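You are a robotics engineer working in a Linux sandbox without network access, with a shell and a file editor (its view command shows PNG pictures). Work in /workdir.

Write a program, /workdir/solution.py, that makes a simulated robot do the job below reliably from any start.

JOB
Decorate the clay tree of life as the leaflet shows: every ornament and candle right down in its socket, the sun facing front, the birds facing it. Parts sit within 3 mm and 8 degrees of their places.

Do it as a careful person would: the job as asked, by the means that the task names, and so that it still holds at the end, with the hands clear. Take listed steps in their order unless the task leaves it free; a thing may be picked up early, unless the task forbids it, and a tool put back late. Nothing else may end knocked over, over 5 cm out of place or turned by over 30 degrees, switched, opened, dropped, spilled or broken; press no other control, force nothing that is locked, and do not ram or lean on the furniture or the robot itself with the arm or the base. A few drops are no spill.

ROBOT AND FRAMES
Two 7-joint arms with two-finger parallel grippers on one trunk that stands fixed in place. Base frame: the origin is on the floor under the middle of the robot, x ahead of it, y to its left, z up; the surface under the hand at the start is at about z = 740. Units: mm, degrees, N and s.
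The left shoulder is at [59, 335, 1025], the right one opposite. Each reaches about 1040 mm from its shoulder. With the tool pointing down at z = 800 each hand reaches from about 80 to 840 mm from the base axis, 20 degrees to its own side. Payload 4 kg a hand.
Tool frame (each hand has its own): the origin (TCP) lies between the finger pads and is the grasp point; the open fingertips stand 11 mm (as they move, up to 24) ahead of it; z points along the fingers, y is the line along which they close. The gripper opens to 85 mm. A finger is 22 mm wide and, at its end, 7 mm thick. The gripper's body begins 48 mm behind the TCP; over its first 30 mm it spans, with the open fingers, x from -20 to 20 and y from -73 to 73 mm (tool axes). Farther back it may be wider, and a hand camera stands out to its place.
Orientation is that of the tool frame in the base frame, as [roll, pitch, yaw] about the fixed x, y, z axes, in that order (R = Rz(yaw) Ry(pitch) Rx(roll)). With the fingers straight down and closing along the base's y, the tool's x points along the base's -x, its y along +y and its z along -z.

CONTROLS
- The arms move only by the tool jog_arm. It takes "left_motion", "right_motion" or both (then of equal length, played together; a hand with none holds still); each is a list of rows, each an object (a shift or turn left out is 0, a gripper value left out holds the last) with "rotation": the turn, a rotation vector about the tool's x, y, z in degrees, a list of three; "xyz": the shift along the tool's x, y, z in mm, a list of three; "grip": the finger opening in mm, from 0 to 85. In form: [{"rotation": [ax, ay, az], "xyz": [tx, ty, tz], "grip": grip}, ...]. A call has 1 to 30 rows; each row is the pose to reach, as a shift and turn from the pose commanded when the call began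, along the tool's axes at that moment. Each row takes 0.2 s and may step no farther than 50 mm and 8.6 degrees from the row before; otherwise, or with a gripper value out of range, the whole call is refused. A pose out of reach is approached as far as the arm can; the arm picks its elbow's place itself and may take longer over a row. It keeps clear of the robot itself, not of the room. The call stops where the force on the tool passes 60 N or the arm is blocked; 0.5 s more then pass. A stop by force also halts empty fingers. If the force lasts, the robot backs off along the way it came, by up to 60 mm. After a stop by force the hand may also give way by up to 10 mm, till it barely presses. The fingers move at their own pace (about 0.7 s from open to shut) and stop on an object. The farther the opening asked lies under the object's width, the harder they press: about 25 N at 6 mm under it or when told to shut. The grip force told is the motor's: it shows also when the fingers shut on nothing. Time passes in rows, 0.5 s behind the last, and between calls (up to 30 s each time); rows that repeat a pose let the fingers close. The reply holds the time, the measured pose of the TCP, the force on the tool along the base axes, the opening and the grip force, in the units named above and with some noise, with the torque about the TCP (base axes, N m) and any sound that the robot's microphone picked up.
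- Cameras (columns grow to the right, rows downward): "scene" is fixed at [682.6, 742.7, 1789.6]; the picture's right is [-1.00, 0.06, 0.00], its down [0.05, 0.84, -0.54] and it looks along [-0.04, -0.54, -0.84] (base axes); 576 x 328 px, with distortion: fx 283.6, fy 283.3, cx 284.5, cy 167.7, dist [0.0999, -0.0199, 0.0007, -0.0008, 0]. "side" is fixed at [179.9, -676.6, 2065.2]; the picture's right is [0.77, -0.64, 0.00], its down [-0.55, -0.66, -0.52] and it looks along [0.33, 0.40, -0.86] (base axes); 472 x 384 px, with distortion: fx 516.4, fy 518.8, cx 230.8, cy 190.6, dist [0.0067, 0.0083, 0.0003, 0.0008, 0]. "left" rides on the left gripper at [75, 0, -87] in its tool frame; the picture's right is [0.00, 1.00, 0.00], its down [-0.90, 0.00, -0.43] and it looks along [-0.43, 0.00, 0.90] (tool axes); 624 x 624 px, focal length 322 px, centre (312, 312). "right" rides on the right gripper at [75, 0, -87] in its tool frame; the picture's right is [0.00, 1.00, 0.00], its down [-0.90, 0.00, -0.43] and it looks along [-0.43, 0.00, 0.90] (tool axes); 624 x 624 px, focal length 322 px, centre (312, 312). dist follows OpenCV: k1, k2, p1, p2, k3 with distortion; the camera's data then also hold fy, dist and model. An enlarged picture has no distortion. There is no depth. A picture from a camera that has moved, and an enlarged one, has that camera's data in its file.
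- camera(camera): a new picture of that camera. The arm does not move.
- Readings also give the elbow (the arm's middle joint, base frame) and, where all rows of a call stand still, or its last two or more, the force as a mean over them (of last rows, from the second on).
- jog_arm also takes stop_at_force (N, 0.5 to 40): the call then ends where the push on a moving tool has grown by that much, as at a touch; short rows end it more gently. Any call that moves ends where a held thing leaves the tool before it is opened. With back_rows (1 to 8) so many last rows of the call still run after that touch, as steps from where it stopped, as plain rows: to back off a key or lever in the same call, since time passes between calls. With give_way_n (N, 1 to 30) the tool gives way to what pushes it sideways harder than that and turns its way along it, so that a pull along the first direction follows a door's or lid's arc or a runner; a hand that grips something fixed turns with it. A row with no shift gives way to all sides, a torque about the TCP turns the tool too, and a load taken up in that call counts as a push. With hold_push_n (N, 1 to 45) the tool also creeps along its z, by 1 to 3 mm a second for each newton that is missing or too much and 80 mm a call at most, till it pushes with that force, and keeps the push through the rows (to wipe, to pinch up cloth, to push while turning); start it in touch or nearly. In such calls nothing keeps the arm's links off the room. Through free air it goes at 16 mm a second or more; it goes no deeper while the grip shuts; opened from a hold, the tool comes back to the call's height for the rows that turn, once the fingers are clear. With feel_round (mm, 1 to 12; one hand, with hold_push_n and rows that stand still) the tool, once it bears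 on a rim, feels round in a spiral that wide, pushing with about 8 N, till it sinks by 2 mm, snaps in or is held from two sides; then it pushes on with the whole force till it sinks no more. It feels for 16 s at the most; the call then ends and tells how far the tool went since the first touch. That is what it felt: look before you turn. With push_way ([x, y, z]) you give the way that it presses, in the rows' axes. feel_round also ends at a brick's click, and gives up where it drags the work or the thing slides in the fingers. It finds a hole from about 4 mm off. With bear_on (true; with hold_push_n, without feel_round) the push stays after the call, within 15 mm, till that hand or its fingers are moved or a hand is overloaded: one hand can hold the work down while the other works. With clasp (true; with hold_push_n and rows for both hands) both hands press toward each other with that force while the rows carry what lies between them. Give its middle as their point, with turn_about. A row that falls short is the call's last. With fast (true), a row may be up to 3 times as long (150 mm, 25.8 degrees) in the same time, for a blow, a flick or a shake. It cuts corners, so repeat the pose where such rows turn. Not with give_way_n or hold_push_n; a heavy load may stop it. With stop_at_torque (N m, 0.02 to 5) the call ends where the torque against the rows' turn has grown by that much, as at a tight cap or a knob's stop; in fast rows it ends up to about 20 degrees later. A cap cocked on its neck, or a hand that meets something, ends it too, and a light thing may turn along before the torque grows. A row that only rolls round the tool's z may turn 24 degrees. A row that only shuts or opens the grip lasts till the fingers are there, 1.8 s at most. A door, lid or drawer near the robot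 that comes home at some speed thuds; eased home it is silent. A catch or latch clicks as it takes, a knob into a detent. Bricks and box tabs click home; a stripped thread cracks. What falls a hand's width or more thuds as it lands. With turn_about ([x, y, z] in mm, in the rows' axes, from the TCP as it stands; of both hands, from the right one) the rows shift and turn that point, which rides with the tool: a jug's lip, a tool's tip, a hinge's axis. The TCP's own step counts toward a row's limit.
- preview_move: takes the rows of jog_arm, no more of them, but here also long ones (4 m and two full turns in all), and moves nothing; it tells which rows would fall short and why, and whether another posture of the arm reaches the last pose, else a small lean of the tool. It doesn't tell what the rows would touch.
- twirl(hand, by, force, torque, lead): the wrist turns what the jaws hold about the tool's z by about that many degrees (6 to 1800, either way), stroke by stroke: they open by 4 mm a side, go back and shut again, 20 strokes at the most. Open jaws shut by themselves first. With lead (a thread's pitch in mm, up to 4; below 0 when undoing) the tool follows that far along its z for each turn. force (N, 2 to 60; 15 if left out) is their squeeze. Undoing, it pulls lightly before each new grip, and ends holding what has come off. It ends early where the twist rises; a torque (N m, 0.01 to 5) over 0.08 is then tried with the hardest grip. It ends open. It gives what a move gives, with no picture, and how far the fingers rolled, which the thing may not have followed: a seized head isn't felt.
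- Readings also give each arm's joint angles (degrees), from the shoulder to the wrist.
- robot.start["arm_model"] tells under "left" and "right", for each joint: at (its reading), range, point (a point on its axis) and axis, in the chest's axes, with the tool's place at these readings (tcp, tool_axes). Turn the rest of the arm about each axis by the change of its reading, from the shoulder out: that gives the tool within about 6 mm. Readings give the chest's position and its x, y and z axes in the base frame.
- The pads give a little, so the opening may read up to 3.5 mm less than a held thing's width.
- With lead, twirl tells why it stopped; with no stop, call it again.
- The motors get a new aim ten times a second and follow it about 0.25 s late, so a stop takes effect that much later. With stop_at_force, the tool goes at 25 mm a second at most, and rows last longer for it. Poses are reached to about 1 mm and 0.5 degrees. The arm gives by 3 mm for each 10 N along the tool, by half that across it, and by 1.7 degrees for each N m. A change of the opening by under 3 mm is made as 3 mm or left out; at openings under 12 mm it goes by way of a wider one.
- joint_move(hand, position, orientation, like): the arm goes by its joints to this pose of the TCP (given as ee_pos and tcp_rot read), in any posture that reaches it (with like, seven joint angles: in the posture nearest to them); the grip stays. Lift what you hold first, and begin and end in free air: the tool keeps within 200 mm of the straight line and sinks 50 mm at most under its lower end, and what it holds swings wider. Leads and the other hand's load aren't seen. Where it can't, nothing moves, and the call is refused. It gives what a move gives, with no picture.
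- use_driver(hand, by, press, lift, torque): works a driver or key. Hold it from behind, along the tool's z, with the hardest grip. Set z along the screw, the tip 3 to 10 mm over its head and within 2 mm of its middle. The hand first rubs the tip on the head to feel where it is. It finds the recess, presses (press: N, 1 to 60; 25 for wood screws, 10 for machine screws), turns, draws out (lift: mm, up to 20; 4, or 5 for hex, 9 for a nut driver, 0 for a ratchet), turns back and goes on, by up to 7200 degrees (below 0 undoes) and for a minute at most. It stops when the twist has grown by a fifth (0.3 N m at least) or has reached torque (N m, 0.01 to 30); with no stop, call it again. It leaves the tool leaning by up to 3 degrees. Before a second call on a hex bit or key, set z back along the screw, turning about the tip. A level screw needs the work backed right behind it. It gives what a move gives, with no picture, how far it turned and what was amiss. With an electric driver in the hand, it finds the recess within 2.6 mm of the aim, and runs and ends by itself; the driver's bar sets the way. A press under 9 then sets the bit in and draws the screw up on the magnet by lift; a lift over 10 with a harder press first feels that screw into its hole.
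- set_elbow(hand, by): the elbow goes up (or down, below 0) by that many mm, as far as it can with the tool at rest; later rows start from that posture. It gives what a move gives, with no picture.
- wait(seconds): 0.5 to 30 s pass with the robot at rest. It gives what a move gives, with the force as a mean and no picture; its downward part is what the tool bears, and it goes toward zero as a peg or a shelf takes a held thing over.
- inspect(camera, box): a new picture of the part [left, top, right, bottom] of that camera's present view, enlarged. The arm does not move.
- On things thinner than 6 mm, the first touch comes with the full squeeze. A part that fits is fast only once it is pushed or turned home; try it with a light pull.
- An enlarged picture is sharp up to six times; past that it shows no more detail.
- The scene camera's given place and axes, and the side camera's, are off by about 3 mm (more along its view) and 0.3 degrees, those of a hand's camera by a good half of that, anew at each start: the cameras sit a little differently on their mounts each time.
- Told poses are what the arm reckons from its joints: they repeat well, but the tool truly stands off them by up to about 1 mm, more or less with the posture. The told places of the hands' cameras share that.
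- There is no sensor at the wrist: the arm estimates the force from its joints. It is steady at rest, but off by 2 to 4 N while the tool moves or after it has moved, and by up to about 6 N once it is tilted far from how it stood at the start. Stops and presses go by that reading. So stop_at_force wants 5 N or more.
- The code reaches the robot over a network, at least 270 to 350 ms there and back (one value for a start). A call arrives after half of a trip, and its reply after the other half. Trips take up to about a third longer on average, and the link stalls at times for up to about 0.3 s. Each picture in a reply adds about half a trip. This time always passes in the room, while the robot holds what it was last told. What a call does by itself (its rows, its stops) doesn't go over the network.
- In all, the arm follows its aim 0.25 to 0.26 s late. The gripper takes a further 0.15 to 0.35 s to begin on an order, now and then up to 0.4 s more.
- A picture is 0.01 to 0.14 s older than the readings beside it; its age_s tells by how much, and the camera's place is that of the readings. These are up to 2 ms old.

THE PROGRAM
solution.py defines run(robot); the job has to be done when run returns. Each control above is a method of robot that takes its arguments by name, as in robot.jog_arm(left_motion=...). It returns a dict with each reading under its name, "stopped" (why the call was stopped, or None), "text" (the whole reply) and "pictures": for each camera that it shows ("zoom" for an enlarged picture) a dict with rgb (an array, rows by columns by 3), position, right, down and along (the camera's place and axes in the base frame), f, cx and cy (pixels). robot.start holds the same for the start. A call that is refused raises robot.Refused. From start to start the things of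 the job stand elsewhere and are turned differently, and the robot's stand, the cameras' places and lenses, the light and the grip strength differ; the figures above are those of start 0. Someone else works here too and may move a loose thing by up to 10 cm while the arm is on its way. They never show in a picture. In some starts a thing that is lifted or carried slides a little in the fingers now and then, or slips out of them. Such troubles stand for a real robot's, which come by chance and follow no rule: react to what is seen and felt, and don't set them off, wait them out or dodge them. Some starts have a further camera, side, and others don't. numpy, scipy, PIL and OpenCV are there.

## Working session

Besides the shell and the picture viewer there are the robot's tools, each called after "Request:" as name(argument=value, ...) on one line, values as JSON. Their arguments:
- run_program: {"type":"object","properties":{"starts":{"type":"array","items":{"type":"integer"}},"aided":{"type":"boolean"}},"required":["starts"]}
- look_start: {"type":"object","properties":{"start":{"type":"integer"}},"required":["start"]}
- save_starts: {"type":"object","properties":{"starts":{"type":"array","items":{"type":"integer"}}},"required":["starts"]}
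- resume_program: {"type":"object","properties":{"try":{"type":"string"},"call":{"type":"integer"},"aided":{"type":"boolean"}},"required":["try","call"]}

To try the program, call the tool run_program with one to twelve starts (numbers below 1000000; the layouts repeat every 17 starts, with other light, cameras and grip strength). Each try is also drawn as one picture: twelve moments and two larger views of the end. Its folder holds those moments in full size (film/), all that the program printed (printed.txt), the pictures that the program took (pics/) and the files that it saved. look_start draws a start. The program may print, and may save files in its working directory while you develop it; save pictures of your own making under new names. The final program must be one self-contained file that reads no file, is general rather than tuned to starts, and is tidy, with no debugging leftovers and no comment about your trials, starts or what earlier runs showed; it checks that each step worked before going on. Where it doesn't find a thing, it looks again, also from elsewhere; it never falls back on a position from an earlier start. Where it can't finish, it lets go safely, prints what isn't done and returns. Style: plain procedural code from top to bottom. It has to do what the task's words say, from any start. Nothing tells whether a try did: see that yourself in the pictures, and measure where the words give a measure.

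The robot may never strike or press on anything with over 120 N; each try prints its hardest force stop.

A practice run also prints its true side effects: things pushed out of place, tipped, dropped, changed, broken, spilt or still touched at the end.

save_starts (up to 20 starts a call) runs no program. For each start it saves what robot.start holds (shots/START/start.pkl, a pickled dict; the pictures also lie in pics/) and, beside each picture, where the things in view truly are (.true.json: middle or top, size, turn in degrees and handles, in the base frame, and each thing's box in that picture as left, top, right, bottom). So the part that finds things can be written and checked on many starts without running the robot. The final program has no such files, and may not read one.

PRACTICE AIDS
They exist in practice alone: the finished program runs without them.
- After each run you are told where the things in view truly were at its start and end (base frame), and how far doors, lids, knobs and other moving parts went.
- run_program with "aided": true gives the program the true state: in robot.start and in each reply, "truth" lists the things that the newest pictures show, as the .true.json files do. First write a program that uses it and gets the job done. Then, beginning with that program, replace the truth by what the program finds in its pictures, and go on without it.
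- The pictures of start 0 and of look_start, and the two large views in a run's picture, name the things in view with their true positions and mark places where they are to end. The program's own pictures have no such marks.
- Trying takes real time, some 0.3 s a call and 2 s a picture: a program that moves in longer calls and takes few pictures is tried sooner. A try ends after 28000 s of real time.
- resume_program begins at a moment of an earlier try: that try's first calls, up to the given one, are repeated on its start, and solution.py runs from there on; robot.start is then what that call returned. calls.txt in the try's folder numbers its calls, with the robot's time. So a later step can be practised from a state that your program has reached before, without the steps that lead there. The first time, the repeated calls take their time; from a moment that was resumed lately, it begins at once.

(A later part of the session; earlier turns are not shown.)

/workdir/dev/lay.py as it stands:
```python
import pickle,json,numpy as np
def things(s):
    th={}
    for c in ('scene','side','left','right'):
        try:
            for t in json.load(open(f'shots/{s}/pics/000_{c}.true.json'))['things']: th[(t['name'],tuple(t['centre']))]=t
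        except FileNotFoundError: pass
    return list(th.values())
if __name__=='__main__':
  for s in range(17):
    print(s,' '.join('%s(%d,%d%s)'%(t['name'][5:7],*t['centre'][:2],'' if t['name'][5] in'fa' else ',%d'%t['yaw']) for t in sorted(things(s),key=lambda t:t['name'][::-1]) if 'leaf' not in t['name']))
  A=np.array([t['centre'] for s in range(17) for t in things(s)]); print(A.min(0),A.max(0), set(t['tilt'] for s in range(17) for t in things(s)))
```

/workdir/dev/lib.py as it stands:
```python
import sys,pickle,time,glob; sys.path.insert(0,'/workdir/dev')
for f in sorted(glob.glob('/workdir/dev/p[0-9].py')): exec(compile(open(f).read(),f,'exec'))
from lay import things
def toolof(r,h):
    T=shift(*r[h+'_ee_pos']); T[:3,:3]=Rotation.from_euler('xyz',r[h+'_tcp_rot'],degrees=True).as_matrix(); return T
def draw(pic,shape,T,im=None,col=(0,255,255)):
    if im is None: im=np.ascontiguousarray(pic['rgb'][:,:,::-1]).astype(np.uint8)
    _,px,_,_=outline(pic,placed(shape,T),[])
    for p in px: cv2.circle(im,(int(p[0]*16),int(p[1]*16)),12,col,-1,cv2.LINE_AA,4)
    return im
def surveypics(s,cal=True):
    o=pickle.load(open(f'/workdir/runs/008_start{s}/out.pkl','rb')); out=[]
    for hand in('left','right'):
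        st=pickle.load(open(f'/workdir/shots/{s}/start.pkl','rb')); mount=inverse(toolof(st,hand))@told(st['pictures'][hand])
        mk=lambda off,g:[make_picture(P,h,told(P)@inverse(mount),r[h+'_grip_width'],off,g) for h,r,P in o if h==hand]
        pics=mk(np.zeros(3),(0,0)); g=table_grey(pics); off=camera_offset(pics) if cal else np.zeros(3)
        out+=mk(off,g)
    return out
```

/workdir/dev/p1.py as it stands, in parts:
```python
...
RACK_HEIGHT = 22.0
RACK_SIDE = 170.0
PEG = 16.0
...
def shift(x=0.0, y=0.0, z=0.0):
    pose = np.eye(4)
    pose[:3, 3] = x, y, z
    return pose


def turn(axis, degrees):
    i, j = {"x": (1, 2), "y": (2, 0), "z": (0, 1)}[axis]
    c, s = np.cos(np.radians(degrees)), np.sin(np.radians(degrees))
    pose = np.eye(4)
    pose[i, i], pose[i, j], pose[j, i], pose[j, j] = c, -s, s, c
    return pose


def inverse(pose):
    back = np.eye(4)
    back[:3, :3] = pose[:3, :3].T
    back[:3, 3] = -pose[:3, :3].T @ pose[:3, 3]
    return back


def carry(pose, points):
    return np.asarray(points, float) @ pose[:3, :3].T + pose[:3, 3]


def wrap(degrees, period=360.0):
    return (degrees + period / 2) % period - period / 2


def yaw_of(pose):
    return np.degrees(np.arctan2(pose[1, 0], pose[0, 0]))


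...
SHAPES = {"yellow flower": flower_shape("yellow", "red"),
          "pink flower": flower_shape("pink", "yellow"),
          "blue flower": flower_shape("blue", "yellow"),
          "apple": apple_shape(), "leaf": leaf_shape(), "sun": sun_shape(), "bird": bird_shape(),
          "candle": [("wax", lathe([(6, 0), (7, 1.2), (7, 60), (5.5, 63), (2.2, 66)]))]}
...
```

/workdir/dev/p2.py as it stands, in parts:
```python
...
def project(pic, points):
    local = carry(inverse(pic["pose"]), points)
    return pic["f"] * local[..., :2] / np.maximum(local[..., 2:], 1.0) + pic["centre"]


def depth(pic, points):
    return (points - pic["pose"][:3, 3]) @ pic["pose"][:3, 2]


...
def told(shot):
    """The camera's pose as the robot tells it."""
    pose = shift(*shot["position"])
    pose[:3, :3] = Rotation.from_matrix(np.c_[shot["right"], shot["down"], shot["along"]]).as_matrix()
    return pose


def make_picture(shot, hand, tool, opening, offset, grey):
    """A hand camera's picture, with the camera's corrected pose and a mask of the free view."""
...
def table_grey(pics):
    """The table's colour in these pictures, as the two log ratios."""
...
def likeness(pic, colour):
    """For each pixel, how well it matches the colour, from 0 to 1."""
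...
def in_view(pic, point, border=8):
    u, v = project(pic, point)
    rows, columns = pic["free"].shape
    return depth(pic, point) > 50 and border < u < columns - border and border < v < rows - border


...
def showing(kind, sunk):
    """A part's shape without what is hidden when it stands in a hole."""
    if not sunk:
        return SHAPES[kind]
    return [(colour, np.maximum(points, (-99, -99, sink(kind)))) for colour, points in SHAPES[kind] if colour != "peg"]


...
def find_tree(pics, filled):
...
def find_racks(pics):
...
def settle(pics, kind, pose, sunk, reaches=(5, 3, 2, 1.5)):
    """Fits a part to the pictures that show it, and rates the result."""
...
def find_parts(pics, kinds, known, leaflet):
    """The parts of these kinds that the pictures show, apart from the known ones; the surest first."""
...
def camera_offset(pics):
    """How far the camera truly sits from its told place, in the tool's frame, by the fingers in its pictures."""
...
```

View /workdir/start0/pics/000_scene.png

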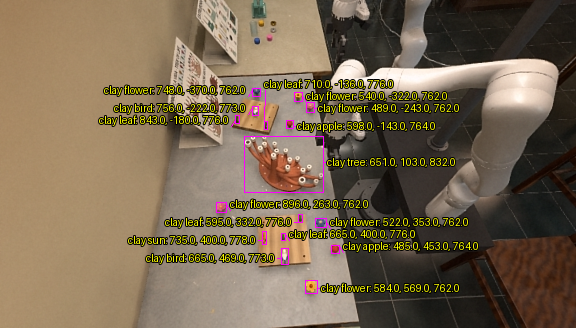

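View /workdir/dev/a.png

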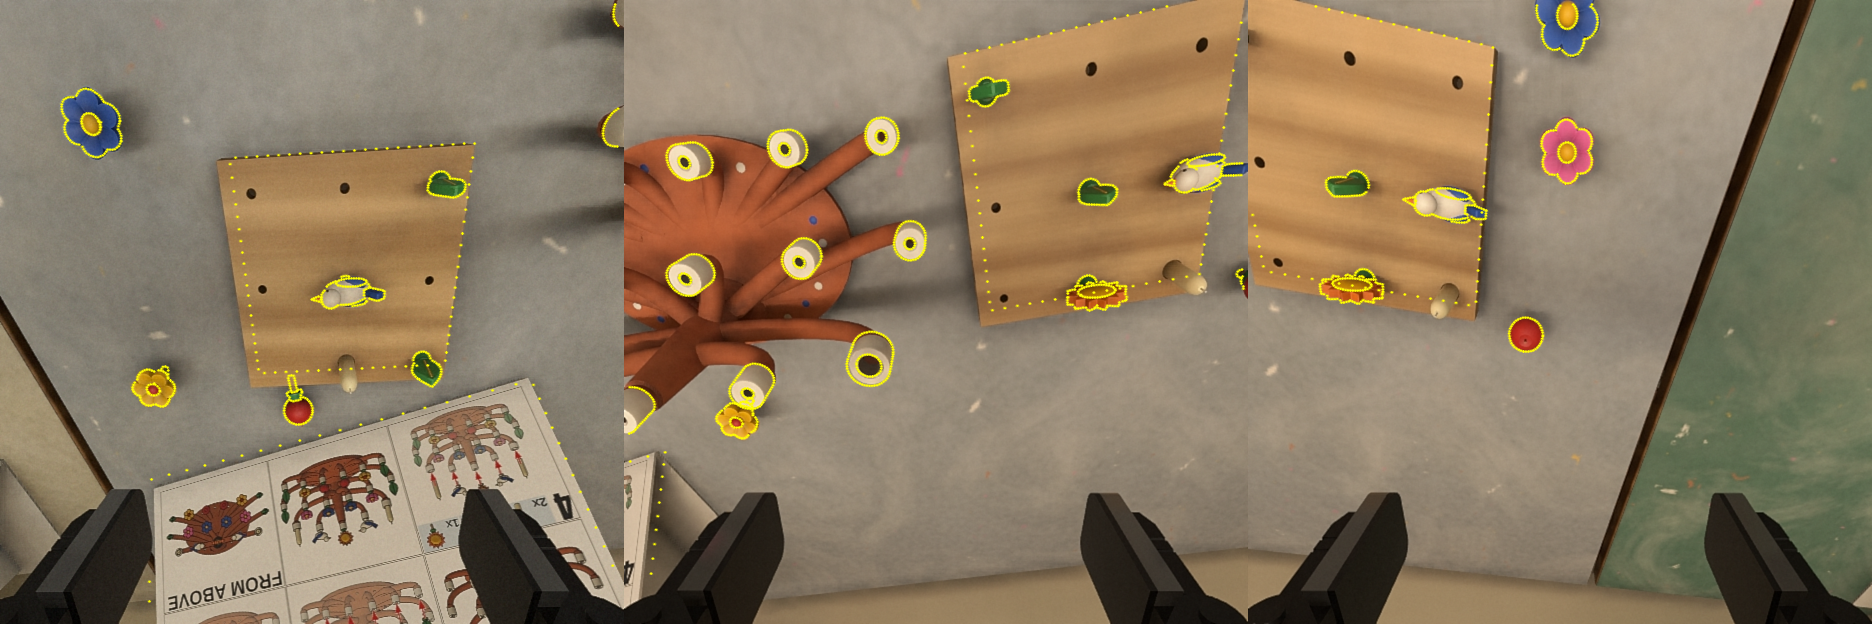

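```bash
cd /workdir; cat solution.py | tail -25; python3 - <<'E'
import pickle
o=pickle.load(open('runs/005_start0/out.pkl','rb'))
print(len(o), type(o[0][0]), [k for k in o[0][1]])
for p,P in o: print(p[0].round(), P['position'], round(P['f']), P['rgb'].shape)
o=pickle.load(open('runs/006_start0/out.pkl','rb'))
print([(a,b) for a,b,_,_ in o])
st=pickle.load(open('shots/0/start.pkl','rb'))
print(st.keys()); print(st['arm_model'])
E
```

```text
def zoom(robot,h,X,half):
    p,R=pose(h); c=p+R@CAM_P; d=(R@CAM_R).T@(np.array(X)-c)
    u=312+322.4*d[:2]/d[2]; w=max(52,322.4*half/d[2]); w=min(w,312)
    u=np.clip(u,w,624-w)
    return robot.inspect(camera=h,box=[int(u[0]-w),int(u[1]-w),int(u[0]-w)+int(2*w),int(u[1]-w)+int(2*w)])['pictures']['zoom']
def look(robot,h,X,yaw,tilt,dist,aim=(0,-0.15)):
    R=down(yaw,tilt); a=CAM_R@np.array([aim[0],aim[1],1]); a/=np.linalg.norm(a)
    c=np.array(X)-dist*(R@a)
    return move(robot,h,c-R@CAM_P,R)
def run(robot):
    note(robot.start)
    out=[]
    def snap(h):
        out.append((h,S['r'],robot.inspect(camera=h,box=[84,0,540,456])['pictures']['zoom']))
    for h,s in (('left',1),('right',-1)):
        move(robot,h,[420,s*420,1070],down(s*15,10)); snap(h)
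    for h,s in (('left',1),('right',-1)):
        for p,a in (([640,400,1050],10),([640,130,1050],-10),([420,140,1070],-10)):
            move(robot,h,[p[0],s*p[1],p[2]],down(s*a,10)); snap(h)
        move(robot,h,[420,s*420,1070],down(s*15,10))
    out=[(h,{k:v for k,v in r.items() if k!='pictures'},P) for h,r,P in out]
    dump('out',out)
    r=robot.preview_move(left_motion=[dict(xyz=[-100,0,100],rotation=[0,0,-90]),dict(xyz=[-100,0,100],rotation=[0,0,-200]),dict(xyz=[-700,0,100],rotation=[0,0,-200]),dict(xyz=[0,0,0],rotation=[0,0,-100]),dict(xyz=[0,0,0],rotation=[0,0,60])])
    r2=robot.preview_move(left_motion=[dict(xyz=[-100,0,100],rotation=[0,0,-90])])
    open('pre.txt','w').write(str(r)+'\n'+str(r2))
16 <class 'tuple'> ['position', 'right', 'down', 'along', 'f', 'cx', 'cy', 'age_s', 'rgb']
[ 630.  104. 1079.] [ 554.7  102.3 1166.1] 536 (624, 624, 3)
[ 534.  103. 1048.] [ 430.1  102.5 1095.2] 536 (624, 624, 3)
[ 548.   -3. 1026.] [ 470.5  -84.3 1053.6] 536 (624, 624, 3)
[ 653.  105. 1067.] [ 606.5   57.  1160.6] 516 (624, 624, 3)
[ 626.   57. 1060.] [ 616.3  -29.1 1137.1] 517 (624, 624, 3)
[ 611.   90. 1063.] [ 645.1   40.3 1161.5] 516 (624, 624, 3)
[ 572.   59. 1047.] [ 597.6   59.3 1158.9] 514 (624, 624, 3)
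[ 625.   40. 1055.] [ 613.9   77.1 1163. ] 514 (624, 624, 3)
[705. 390. 942.] [595.5 389.5 976.5] 1705 (624, 624, 3)
[640. 463. 933.] [529.6 462.2 967.7] 1690 (624, 624, 3)
[565. 331. 908.] [455.3 329.8 942.3] 1609 (624, 624, 3)
[708. 460. 940.] [598.7 458.4 974.8] 1734 (624, 624, 3)
[495. 358. 887.] [385.3 356.2 921.6] 1559 (624, 624, 3)
[462. 458. 896.] [351.7 456.8 929.8] 1572 (624, 624, 3)
[786. 385. 901.] [ 821.   361.  1007.4] 1765 (624, 624, 3)
[786. 385. 901.] [ 820.9  360.9 1007.6] 1796 (624, 624, 3)
[('leaf', 'pre'), ('leaf', 'shut'), ('leaf', 'side50'), ('leaf', 'hand50'), ('leaf', 'side140'), ('leaf', 'hand140'), ('leaf', 'own'), ('sun', 'pre'), ('sun', 'shut'), ('sun', 'side50'), ('sun', 'side140'), ('sun', 'own'), ('bird', 'pre'), ('bird', 'shut'), ('bird', 'side50'), ('bird', 'side140'), ('bird', 'own'), ('candle', 'pre'), ('candle', 'shut'), ('candle', 'side50'), ('candle', 'side140'), ('candle', 'own'), ('flower', 'pre'), ('flower', 'shut'), ('flower', 'side50'), ('flower', 'hand50'), ('flower', 'side140'), ('flower', 'hand140'), ('flower', 'own'), ('apple', 'pre'), ('apple', 'shut'), ('apple', 'side50'), ('apple', 'side140'), ('apple', 'own')]
dict_keys(['stopped', 'text', 't', 'left_ee_pos', 'left_tcp_rot', 'left_contact_force', 'left_ft_torque', 'left_grip_width', 'left_grip_force', 'left_joint angles', 'left_elbow', 'right_ee_pos', 'right_tcp_rot', 'right_contact_force', 'right_ft_torque', 'right_grip_width', 'right_grip_force', 'right_joint angles', 'right_elbow', 'chest position', 'chest axes', 'pictures', 'arm_model'])
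{'left': {'at': [-12.09, 26.31, -40.34, 85.15, 17.26, 74.83, 150.11], 'range': [[-175.0, 175.0], [-126.0, 126.0], [-175.0, 175.0], [2.0, 145.0], [-175.0, 175.0], [-117.0, 117.0], [-175.0, 175.0]], 'point': [[60.0, 330.0, -128.4], [58.9, 335.3, 0.0], [148.7, 361.0, 188.6], [237.3, 375.0, 379.0], [409.2, 269.4, 326.5], [497.9, 218.4, 298.9], [497.9, 218.1, 131.4]], 'axis': [[0.0, 0.0, -1.0], [-0.2094, 0.9778, 0.0], [0.4333, 0.0928, 0.8964], [0.4078, 0.8668, -0.2869], [0.8375, -0.4803, -0.2608], [0.4974, 0.8675, -0.0004], [0.0006, -0.0008, -1.0]], 'slides': [False, False, False, False, False, False, False], 'tcp': [498.0, 218.0, -10.6], 'tool_axes': [[-1.0, -0.0011, -0.0006], [-0.0011, 1.0, -0.0008], [0.0006, -0.0008, -1.0]]}, 'right': {'at': [-4.44, 14.69, -36.91, 79.44, 8.75, 88.76, 148.22], 'range': [[-175.0, 175.0], [-126.0, 126.0], [-175.0, 175.0], [2.0, 145.0], [-175.0, 175.0], [-117.0, 117.0], [-175.0, 175.0]], 'point': [[60.0, -330.0, -128.4], [59.6, -335.4, 0.0], [112.3, -345.8, 203.5], [162.2, -344.6, 408.0], [336.1, -229.6, 404.3], [426.0, -173.7, 402.0], [425.8, -173.5, 234.5]], 'axis': [[0.0, 0.0, 1.0], [0.0774, 0.997, 0.0], [-0.2528, 0.0196, -0.9673], [-0.5173, 0.8421, 0.1523], [-0.8501, -0.5262, 0.0221], [-0.5263, 0.8503, 0.0002], [0.0005, 0.0001, 1.0]], 'slides': [False, False, False, False, False, False, False], 'tcp': [425.8, -173.6, 92.5], 'tool_axes': [[-1.0, 0.0004, 0.0005], [0.0004, 1.0, -0.0001], [-0.0005, -0.0001, -1.0]]}}
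```

```bash
cd /workdir; sed -i 's/^RACK_SIDE = 170.0/RACK_SIDE = 180.0/' dev/p1.py; cat > dev/t2.py <<'E'
from lib import *
o=pickle.load(open('runs/005_start0/out.pkl','rb'))
st=pickle.load(open('shots/0/start.pkl','rb')); mount=inverse(toolof(st,'left'))@told(st['pictures']['left'])
print(mount.round(3))
def mk(off,g): return [make_picture(P,'left',told(P)@inverse(mount),85.2,off,g) for p,P in o]
pics=mk(np.zeros(3),(0,0)); g=table_grey(pics[:8]); off=camera_offset(pics[:8]); print(g,off)
pics=mk(off,g)
if __name__=='__main__':
    tree,sup=find_tree(pics[:8],[]); print(tree[:3,3],yaw_of(tree),sup)
    I=[]
    for pic in pics[8:]:
        parts=find_parts([pic],list(SHAPES),[],None)
        im=None
        for p in parts:
            print(p['kind'],p['sunk'],round(p['score'],2),p['pose'][:3,3].round(1)); im=draw(pic,showing(p['kind'],p['sunk']),p['pose'],im)
        if im is None: im=pic['rgb'][:,:,::-1].astype(np.uint8)
        I.append(im)
    cv2.imwrite('dev/a.png',cv2.resize(np.vstack([np.hstack(I[:4]),np.hstack(I[4:])]),None,fx=.75,fy=.75,interpolation=cv2.INTER_AREA))
E
python3 dev/t2.py
```

```text
[[ 1.0000e-03 -9.0200e-01 -4.3100e-01  7.5101e+01]
 [ 1.0000e+00  1.0000e-03 -0.0000e+00 -4.6900e-01]
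 [ 1.0000e-03 -4.3100e-01  9.0200e-01 -8.6900e+01]
 [ 0.0000e+00  0.0000e+00  0.0000e+00  1.0000e+00]]
[ 0.05218579 -0.0858613 ] [-0.36063141  1.02266759 -0.02411491]
[650.16141003 102.52789645 739.9753321 ] -43.44276623726765 0.888232074438971
sun True 0.89 [735.5 400.2 744.5]
bird True 0.69 [665.5 467.7 746. ]
leaf True 0.9 [593.4 332.4 747.8]
blue flower False 0.86 [519.5 353.5 742.6]
apple True 0.94 [483.2 452.7 741.5]
sun True 0.84 [733.6 399.  744.5]
```

View /workdir/dev/a.png

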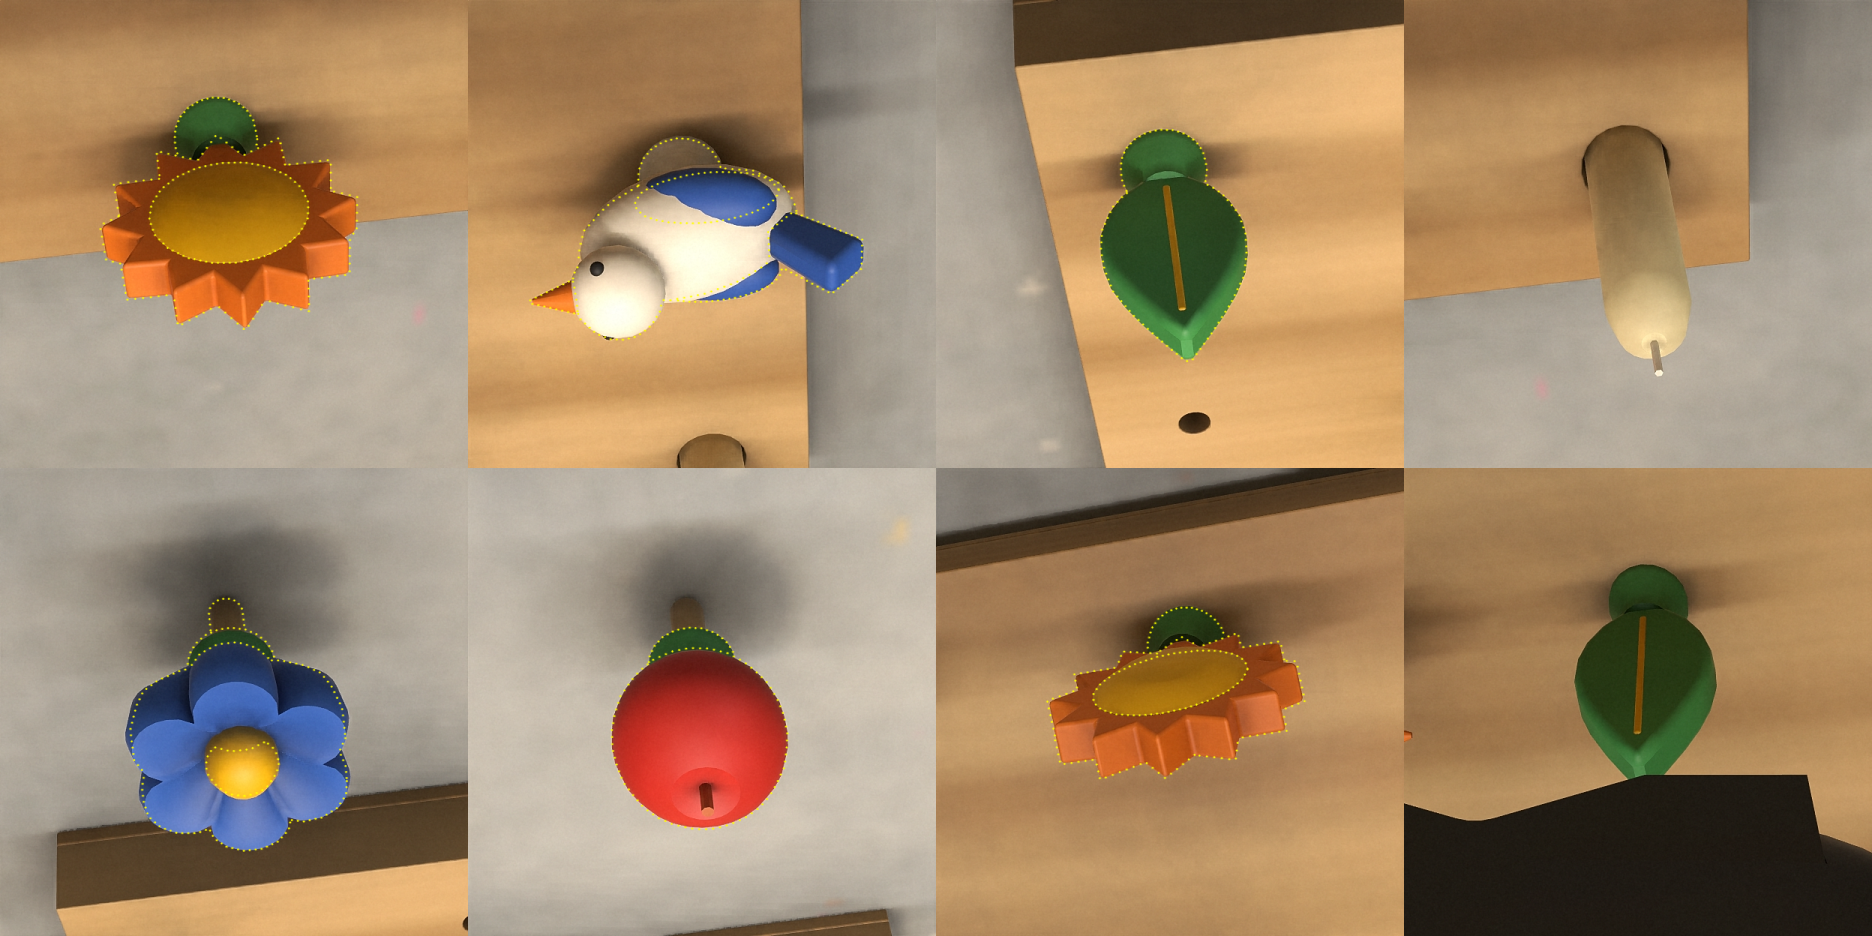

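```bash
cd /workdir; cat > dev/t3.py <<'E'
from lib import *
np.set_printoptions(linewidth=200,suppress=True)
tiles=[]
for s in (1,3,5,7,9,13):
    pics=surveypics(s); racks=find_racks(pics)
    for r in racks:
        while abs(wrap(yaw_of(r)))>45: r=r@turn('z',90)
        best=None
        for k,h in enumerate(RACK_HOLES):
            T=r@shift(*h)@shift(z=-18.5)
            p=settle(pics,'candle',T,True,(3,2,1.5))
            c=carry(T,(0,0,52)); vs=[]
            for pic in pics:
                if in_view(pic,c):
                    likeness(pic,'wax'); u,v=project(pic,c).round().astype(int); vs.append(pic['maps']['ratios'][v,u])
            m=np.median(vs,0)
            if best is None or (m[0]<best[0][0] and m[0]>-0.1 and m[1]<-0.15) or not (best[0][0]>-0.1 and best[0][1]<-0.15): best=(m,k,T,p,vs)
        m,k,T,p,vs=best
        pic=min([q for q in pics if in_view(q,T[:3,3],30)],key=lambda q:depth(q,T[:3,3]))
        cs=[]
        for z in (25,35,45,55,63):
            u,v=project(pic,carry(T,(0,0,z))).round().astype(int); cs.append(pic['maps']['ratios'][v,u])
        wd=[]
        for h in ((35,35,22),(-35,35,22),(35,-35,22),(-35,-35,22)):
            if in_view(pic,carry(r,h)): u,v=project(pic,carry(r,h)).round().astype(int); wd.append(pic['maps']['ratios'][v,u])
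        print(s,r[:2,3].round(1),round(yaw_of(r),1),k,round(p['score'],2),np.round(cs,2).tolist().__repr__()[:0],*np.round(cs,2),'wood',np.median(wd,0).round(2))
        c=project(pic,carry(T,(0,0,40))); tiles.append(cv2.resize(cv2.getRectSubPix(pic['rgb'][:,:,::-1].astype(np.uint8),(100,100),tuple(map(float,c))),None,fx=2.5,fy=2.5))
cv2.imwrite('dev/a.png',np.vstack([np.hstack(tiles[:6]),np.hstack(tiles[6:12])]))
from t2 import pics
p=pics[11]; likeness(p,'wax'); print([p['maps']['ratios'][v,u].round(2) for u,v in((300,200),(310,280),(320,350),(325,420),(150,150))])
E
python3 dev/t3.py
```

```text
1 [637.5 443.7] -3.0 8 0.32  [ 0.21 -0.38] [ 0.17 -0.32] [ 0.13 -0.3 ] [ 0.09 -0.21] [ 0.07 -0.2 ] wood [ 0.19 -0.29]
1 [ 618.6 -182.9] -7.6 7 0.4  [ 0.21 -0.4 ] [ 0.17 -0.37] [ 0.14 -0.34] [ 0.08 -0.24] [ 0.06 -0.19] wood [ 0.21 -0.34]
3 [665.  302.3] -1.2 4 0.31  [-0.37 -0.69] [ 0.01 -0.8 ] [-0.17 -0.81] [-0.11 -0.8 ] [-0.56 -0.54] wood [ 0.2  -0.33]
3 [ 662.7 -350.1] -0.1 7 0.37  [ 0.2  -0.39] [ 0.17 -0.34] [ 0.12 -0.31] [ 0.09 -0.23] [ 0.04 -0.19] wood [ 0.22 -0.35]
5 [678.3 438.5] 9.0 4 0.29  [-0.42 -0.39] [ 0.11 -0.74] [ 0.13 -0.77] [ 0.1  -0.77] [-0.48 -0.73] wood [ 0.19 -0.31]
5 [ 562.4 -186.4] -24.9 7 0.39  [ 0.17 -0.36] [ 0.15 -0.32] [ 0.14 -0.31] [ 0.07 -0.25] [ 0.06 -0.21] wood [ 0.19 -0.29]
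7 [614.7 249.1] 0.0 8 0.39  [ 0.21 -0.39] [ 0.16 -0.35] [ 0.13 -0.33] [ 0.08 -0.24] [ 0.06 -0.2 ] wood [ 0.19 -0.3 ]
7 [ 667.2 -375. ] -7.0 7 0.44  [ 0.17 -0.32] [ 0.14 -0.32] [ 0.1 -0.3] [ 0.08 -0.22] [ 0.05 -0.19] wood [ 0.23 -0.36]
9 [601.1 451.1] -9.3 8 0.34  [ 0.19 -0.36] [ 0.15 -0.33] [ 0.12 -0.28] [ 0.09 -0.23] [ 0.07 -0.21] wood [ 0.18 -0.29]
9 [ 578.3 -206.2] 37.1 7 0.38  [ 0.14 -0.31] [ 0.11 -0.27] [ 0.08 -0.22] [ 0.07 -0.2 ] [ 0.06 -0.2 ] wood [ 0.21 -0.31]
13 [556.3 430.3] -0.8 8 0.36  [ 0.15 -0.34] [ 0.11 -0.3 ] [ 0.09 -0.23] [ 0.07 -0.21] [ 0.07 -0.19] wood [ 0.18 -0.28]Traceback (most recent call last):
  File "/workdir/dev/t3.py", line 22, in <module>
    u,v=project(pic,carry(T,(0,0,z))).round().astype(int); cs.append(pic['maps']['ratios'][v,u])
                                                                     ~~~~~~~~~~~~~~~~~~~~~^^^^^
IndexError: index 627 is out of bounds for axis 1 with size 624
```

View /workdir/dev/a.png

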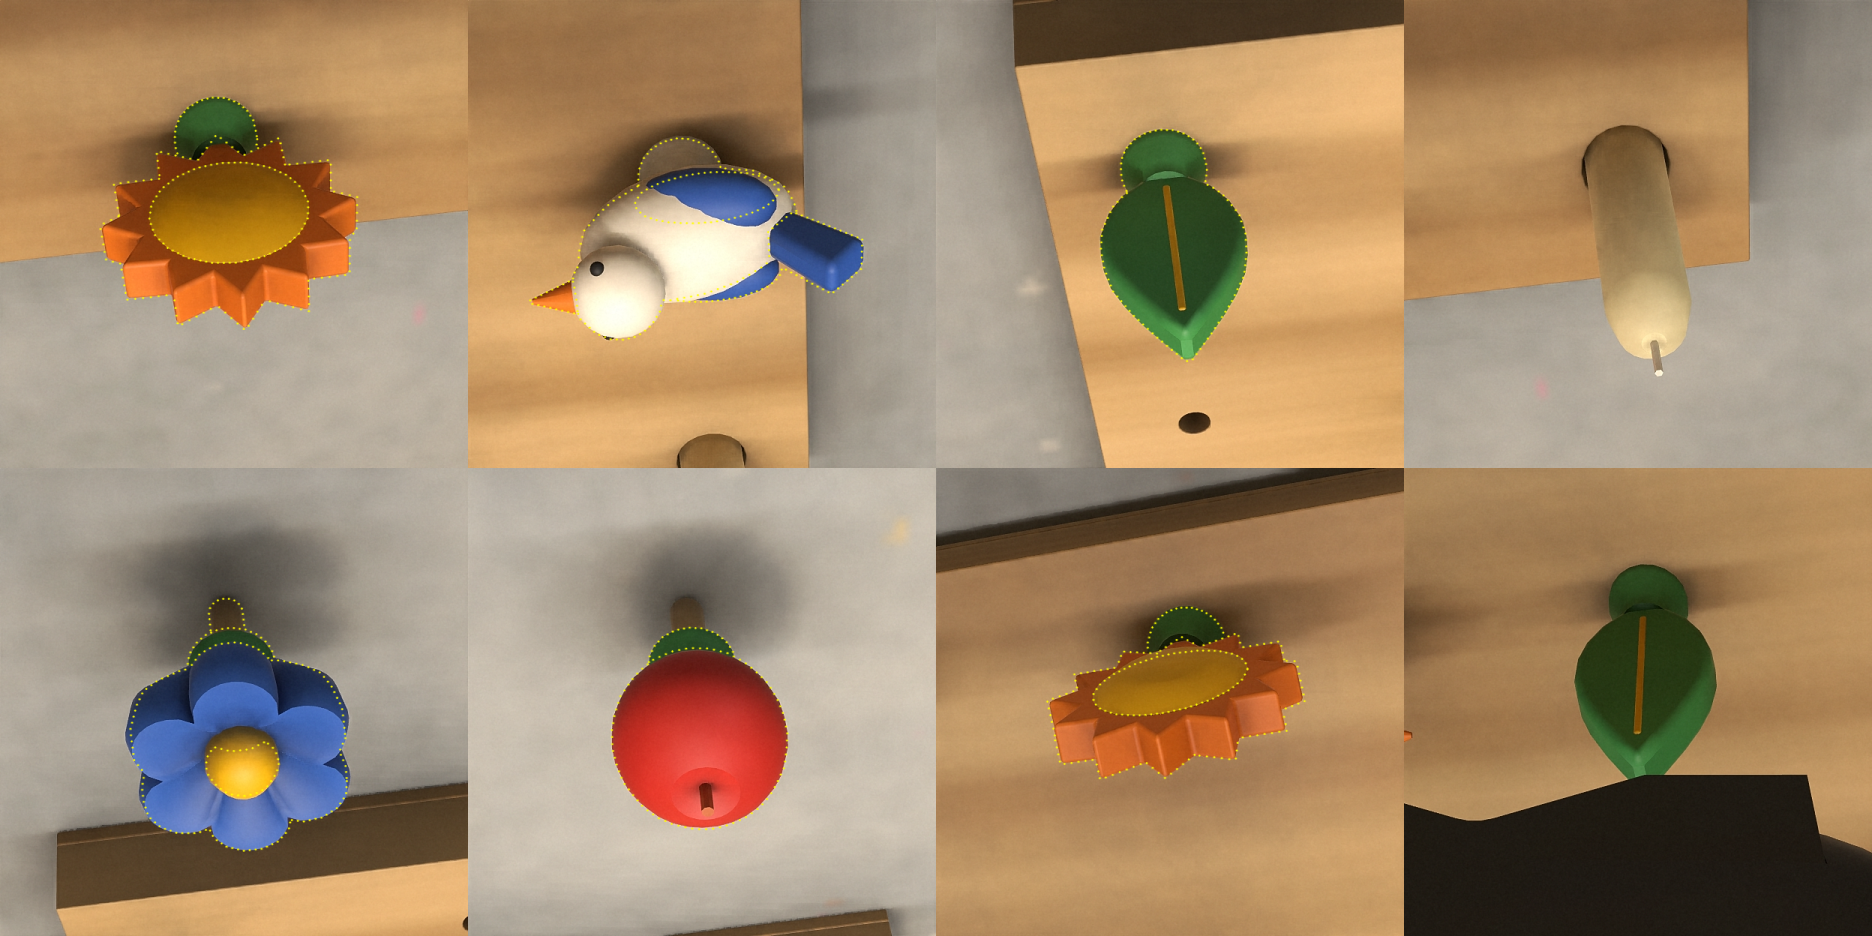

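```bash
cd /workdir; cat runs/008_start1/pre.txt | cut -c1-900; python3 - <<'E'
import pickle,numpy as np
for s in range(0,34,3):
    st=pickle.load(open(f'shots/{s}/start.pkl','rb'))
    P=st['pictures']['left'];Q=st['pictures']['right']
    print(s,np.round(st['chest position']),np.round(st['arm_model']['left']['point'][1]),P['rgb'].shape,round(P['f']),P['cx'],P['cy'],'dist' in P,round(Q['f']),np.round(st['left_ee_pos']),np.round(st['right_ee_pos']),np.round(st['left_tcp_rot']))
E
```

```text
{'stopped': None, 'text': 'left hand would fall short: row 3, 4 (row 3: joint 4 at its end (1 is at the shoulder); short by 361.0 mm and 0.0 degrees; another posture of the arm reaches the last pose)', 'left hand would fall short': 'row 3, 4 (row 3: joint 4 at its end (1 is at the shoulder); short by 361.0 mm and 0.0 degrees; another posture of the arm reaches the last pose)', 'pictures': {}}
{'stopped': None, 'text': 'every row is in reach', 'every row is in reach': '', 'pictures': {}}
0 [  -0.   -0. 1025.] [ 59. 335.   0.] (624, 624, 3) 322 312.0 312.0 False 322 [ 498.  218. 1014.] [ 426. -174. 1117.] [-180.    0. -180.]
3 [  -0.    0. 1025.] [ 61. 335.   0.] (624, 624, 3) 322 312.0 312.0 False 322 [ 448.  104. 1057.] [ 405. -218. 1106.] [180.   0. 180.]
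6 [   0.   -0. 1025.] [ 59. 335.   0.] (624, 624, 3) 322 312.0 312.0 False 322 [ 513.  179. 1024.] [ 482. -251. 1046.] [-180.    0. -180.]
9 [  -0.   -0. 1025.] [ 58. 335.   0.] (624, 624, 3) 322 312.0 312.0 False 322 [ 477.  260. 1026.] [ 438. -142. 1098.] [-180.   -0.  180.]
12 [   0.    0. 1025.] [ 58. 335.   0.] (624, 624, 3) 322 312.0 312.0 False 322 [ 466.  279. 1072.] [ 520. -158. 1027.] [ 180.    0. -180.]
15 [  -0.   -0. 1025.] [ 59. 335.   0.] (624, 624, 3) 322 312.0 312.0 False 322 [ 510.  188. 1027.] [ 428. -167. 1110.] [-180.    0. -180.]
18 [   0.    0. 1025.] [ 57. 334.   0.] (624, 624, 3) 322 312.0 312.0 False 322 [ 405.  219. 1110.] [ 440. -134. 1088.] [-180.    0. -180.]
21 [  -0.   -0. 1025.] [ 61. 335.   0.] (624, 624, 3) 322 312.0 312.0 False 322 [ 443.  122. 1115.] [ 403. -222. 1120.] [-180.   -0. -180.]
24 [   0.    0. 1025.] [ 62. 335.   0.] (624, 624, 3) 322 312.0 312.0 False 322 [ 376.   18. 1034.] [ 452. -424. 1055.] [-180.    0.  180.]
27 [   0.    0. 1025.] [ 61. 335.   0.] (624, 624, 3) 322 312.0 312.0 False 322 [ 449.  101. 1059.] [ 475. -265. 1084.] [ 180.    0. -180.]
30 [  -0.    0. 1025.] [ 59. 335.   0.] (624, 624, 3) 322 312.0 312.0 False 322 [ 486.  244. 1030.] [ 444. -117. 1069.] [180.   0. 180.]
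33 [   0.   -0. 1025.] [ 59. 335.   0.] (624, 624, 3) 322 312.0 312.0 False 322 [ 516.  169. 1019.] [ 490. -236. 1029.] [180.   0. 180.]
```

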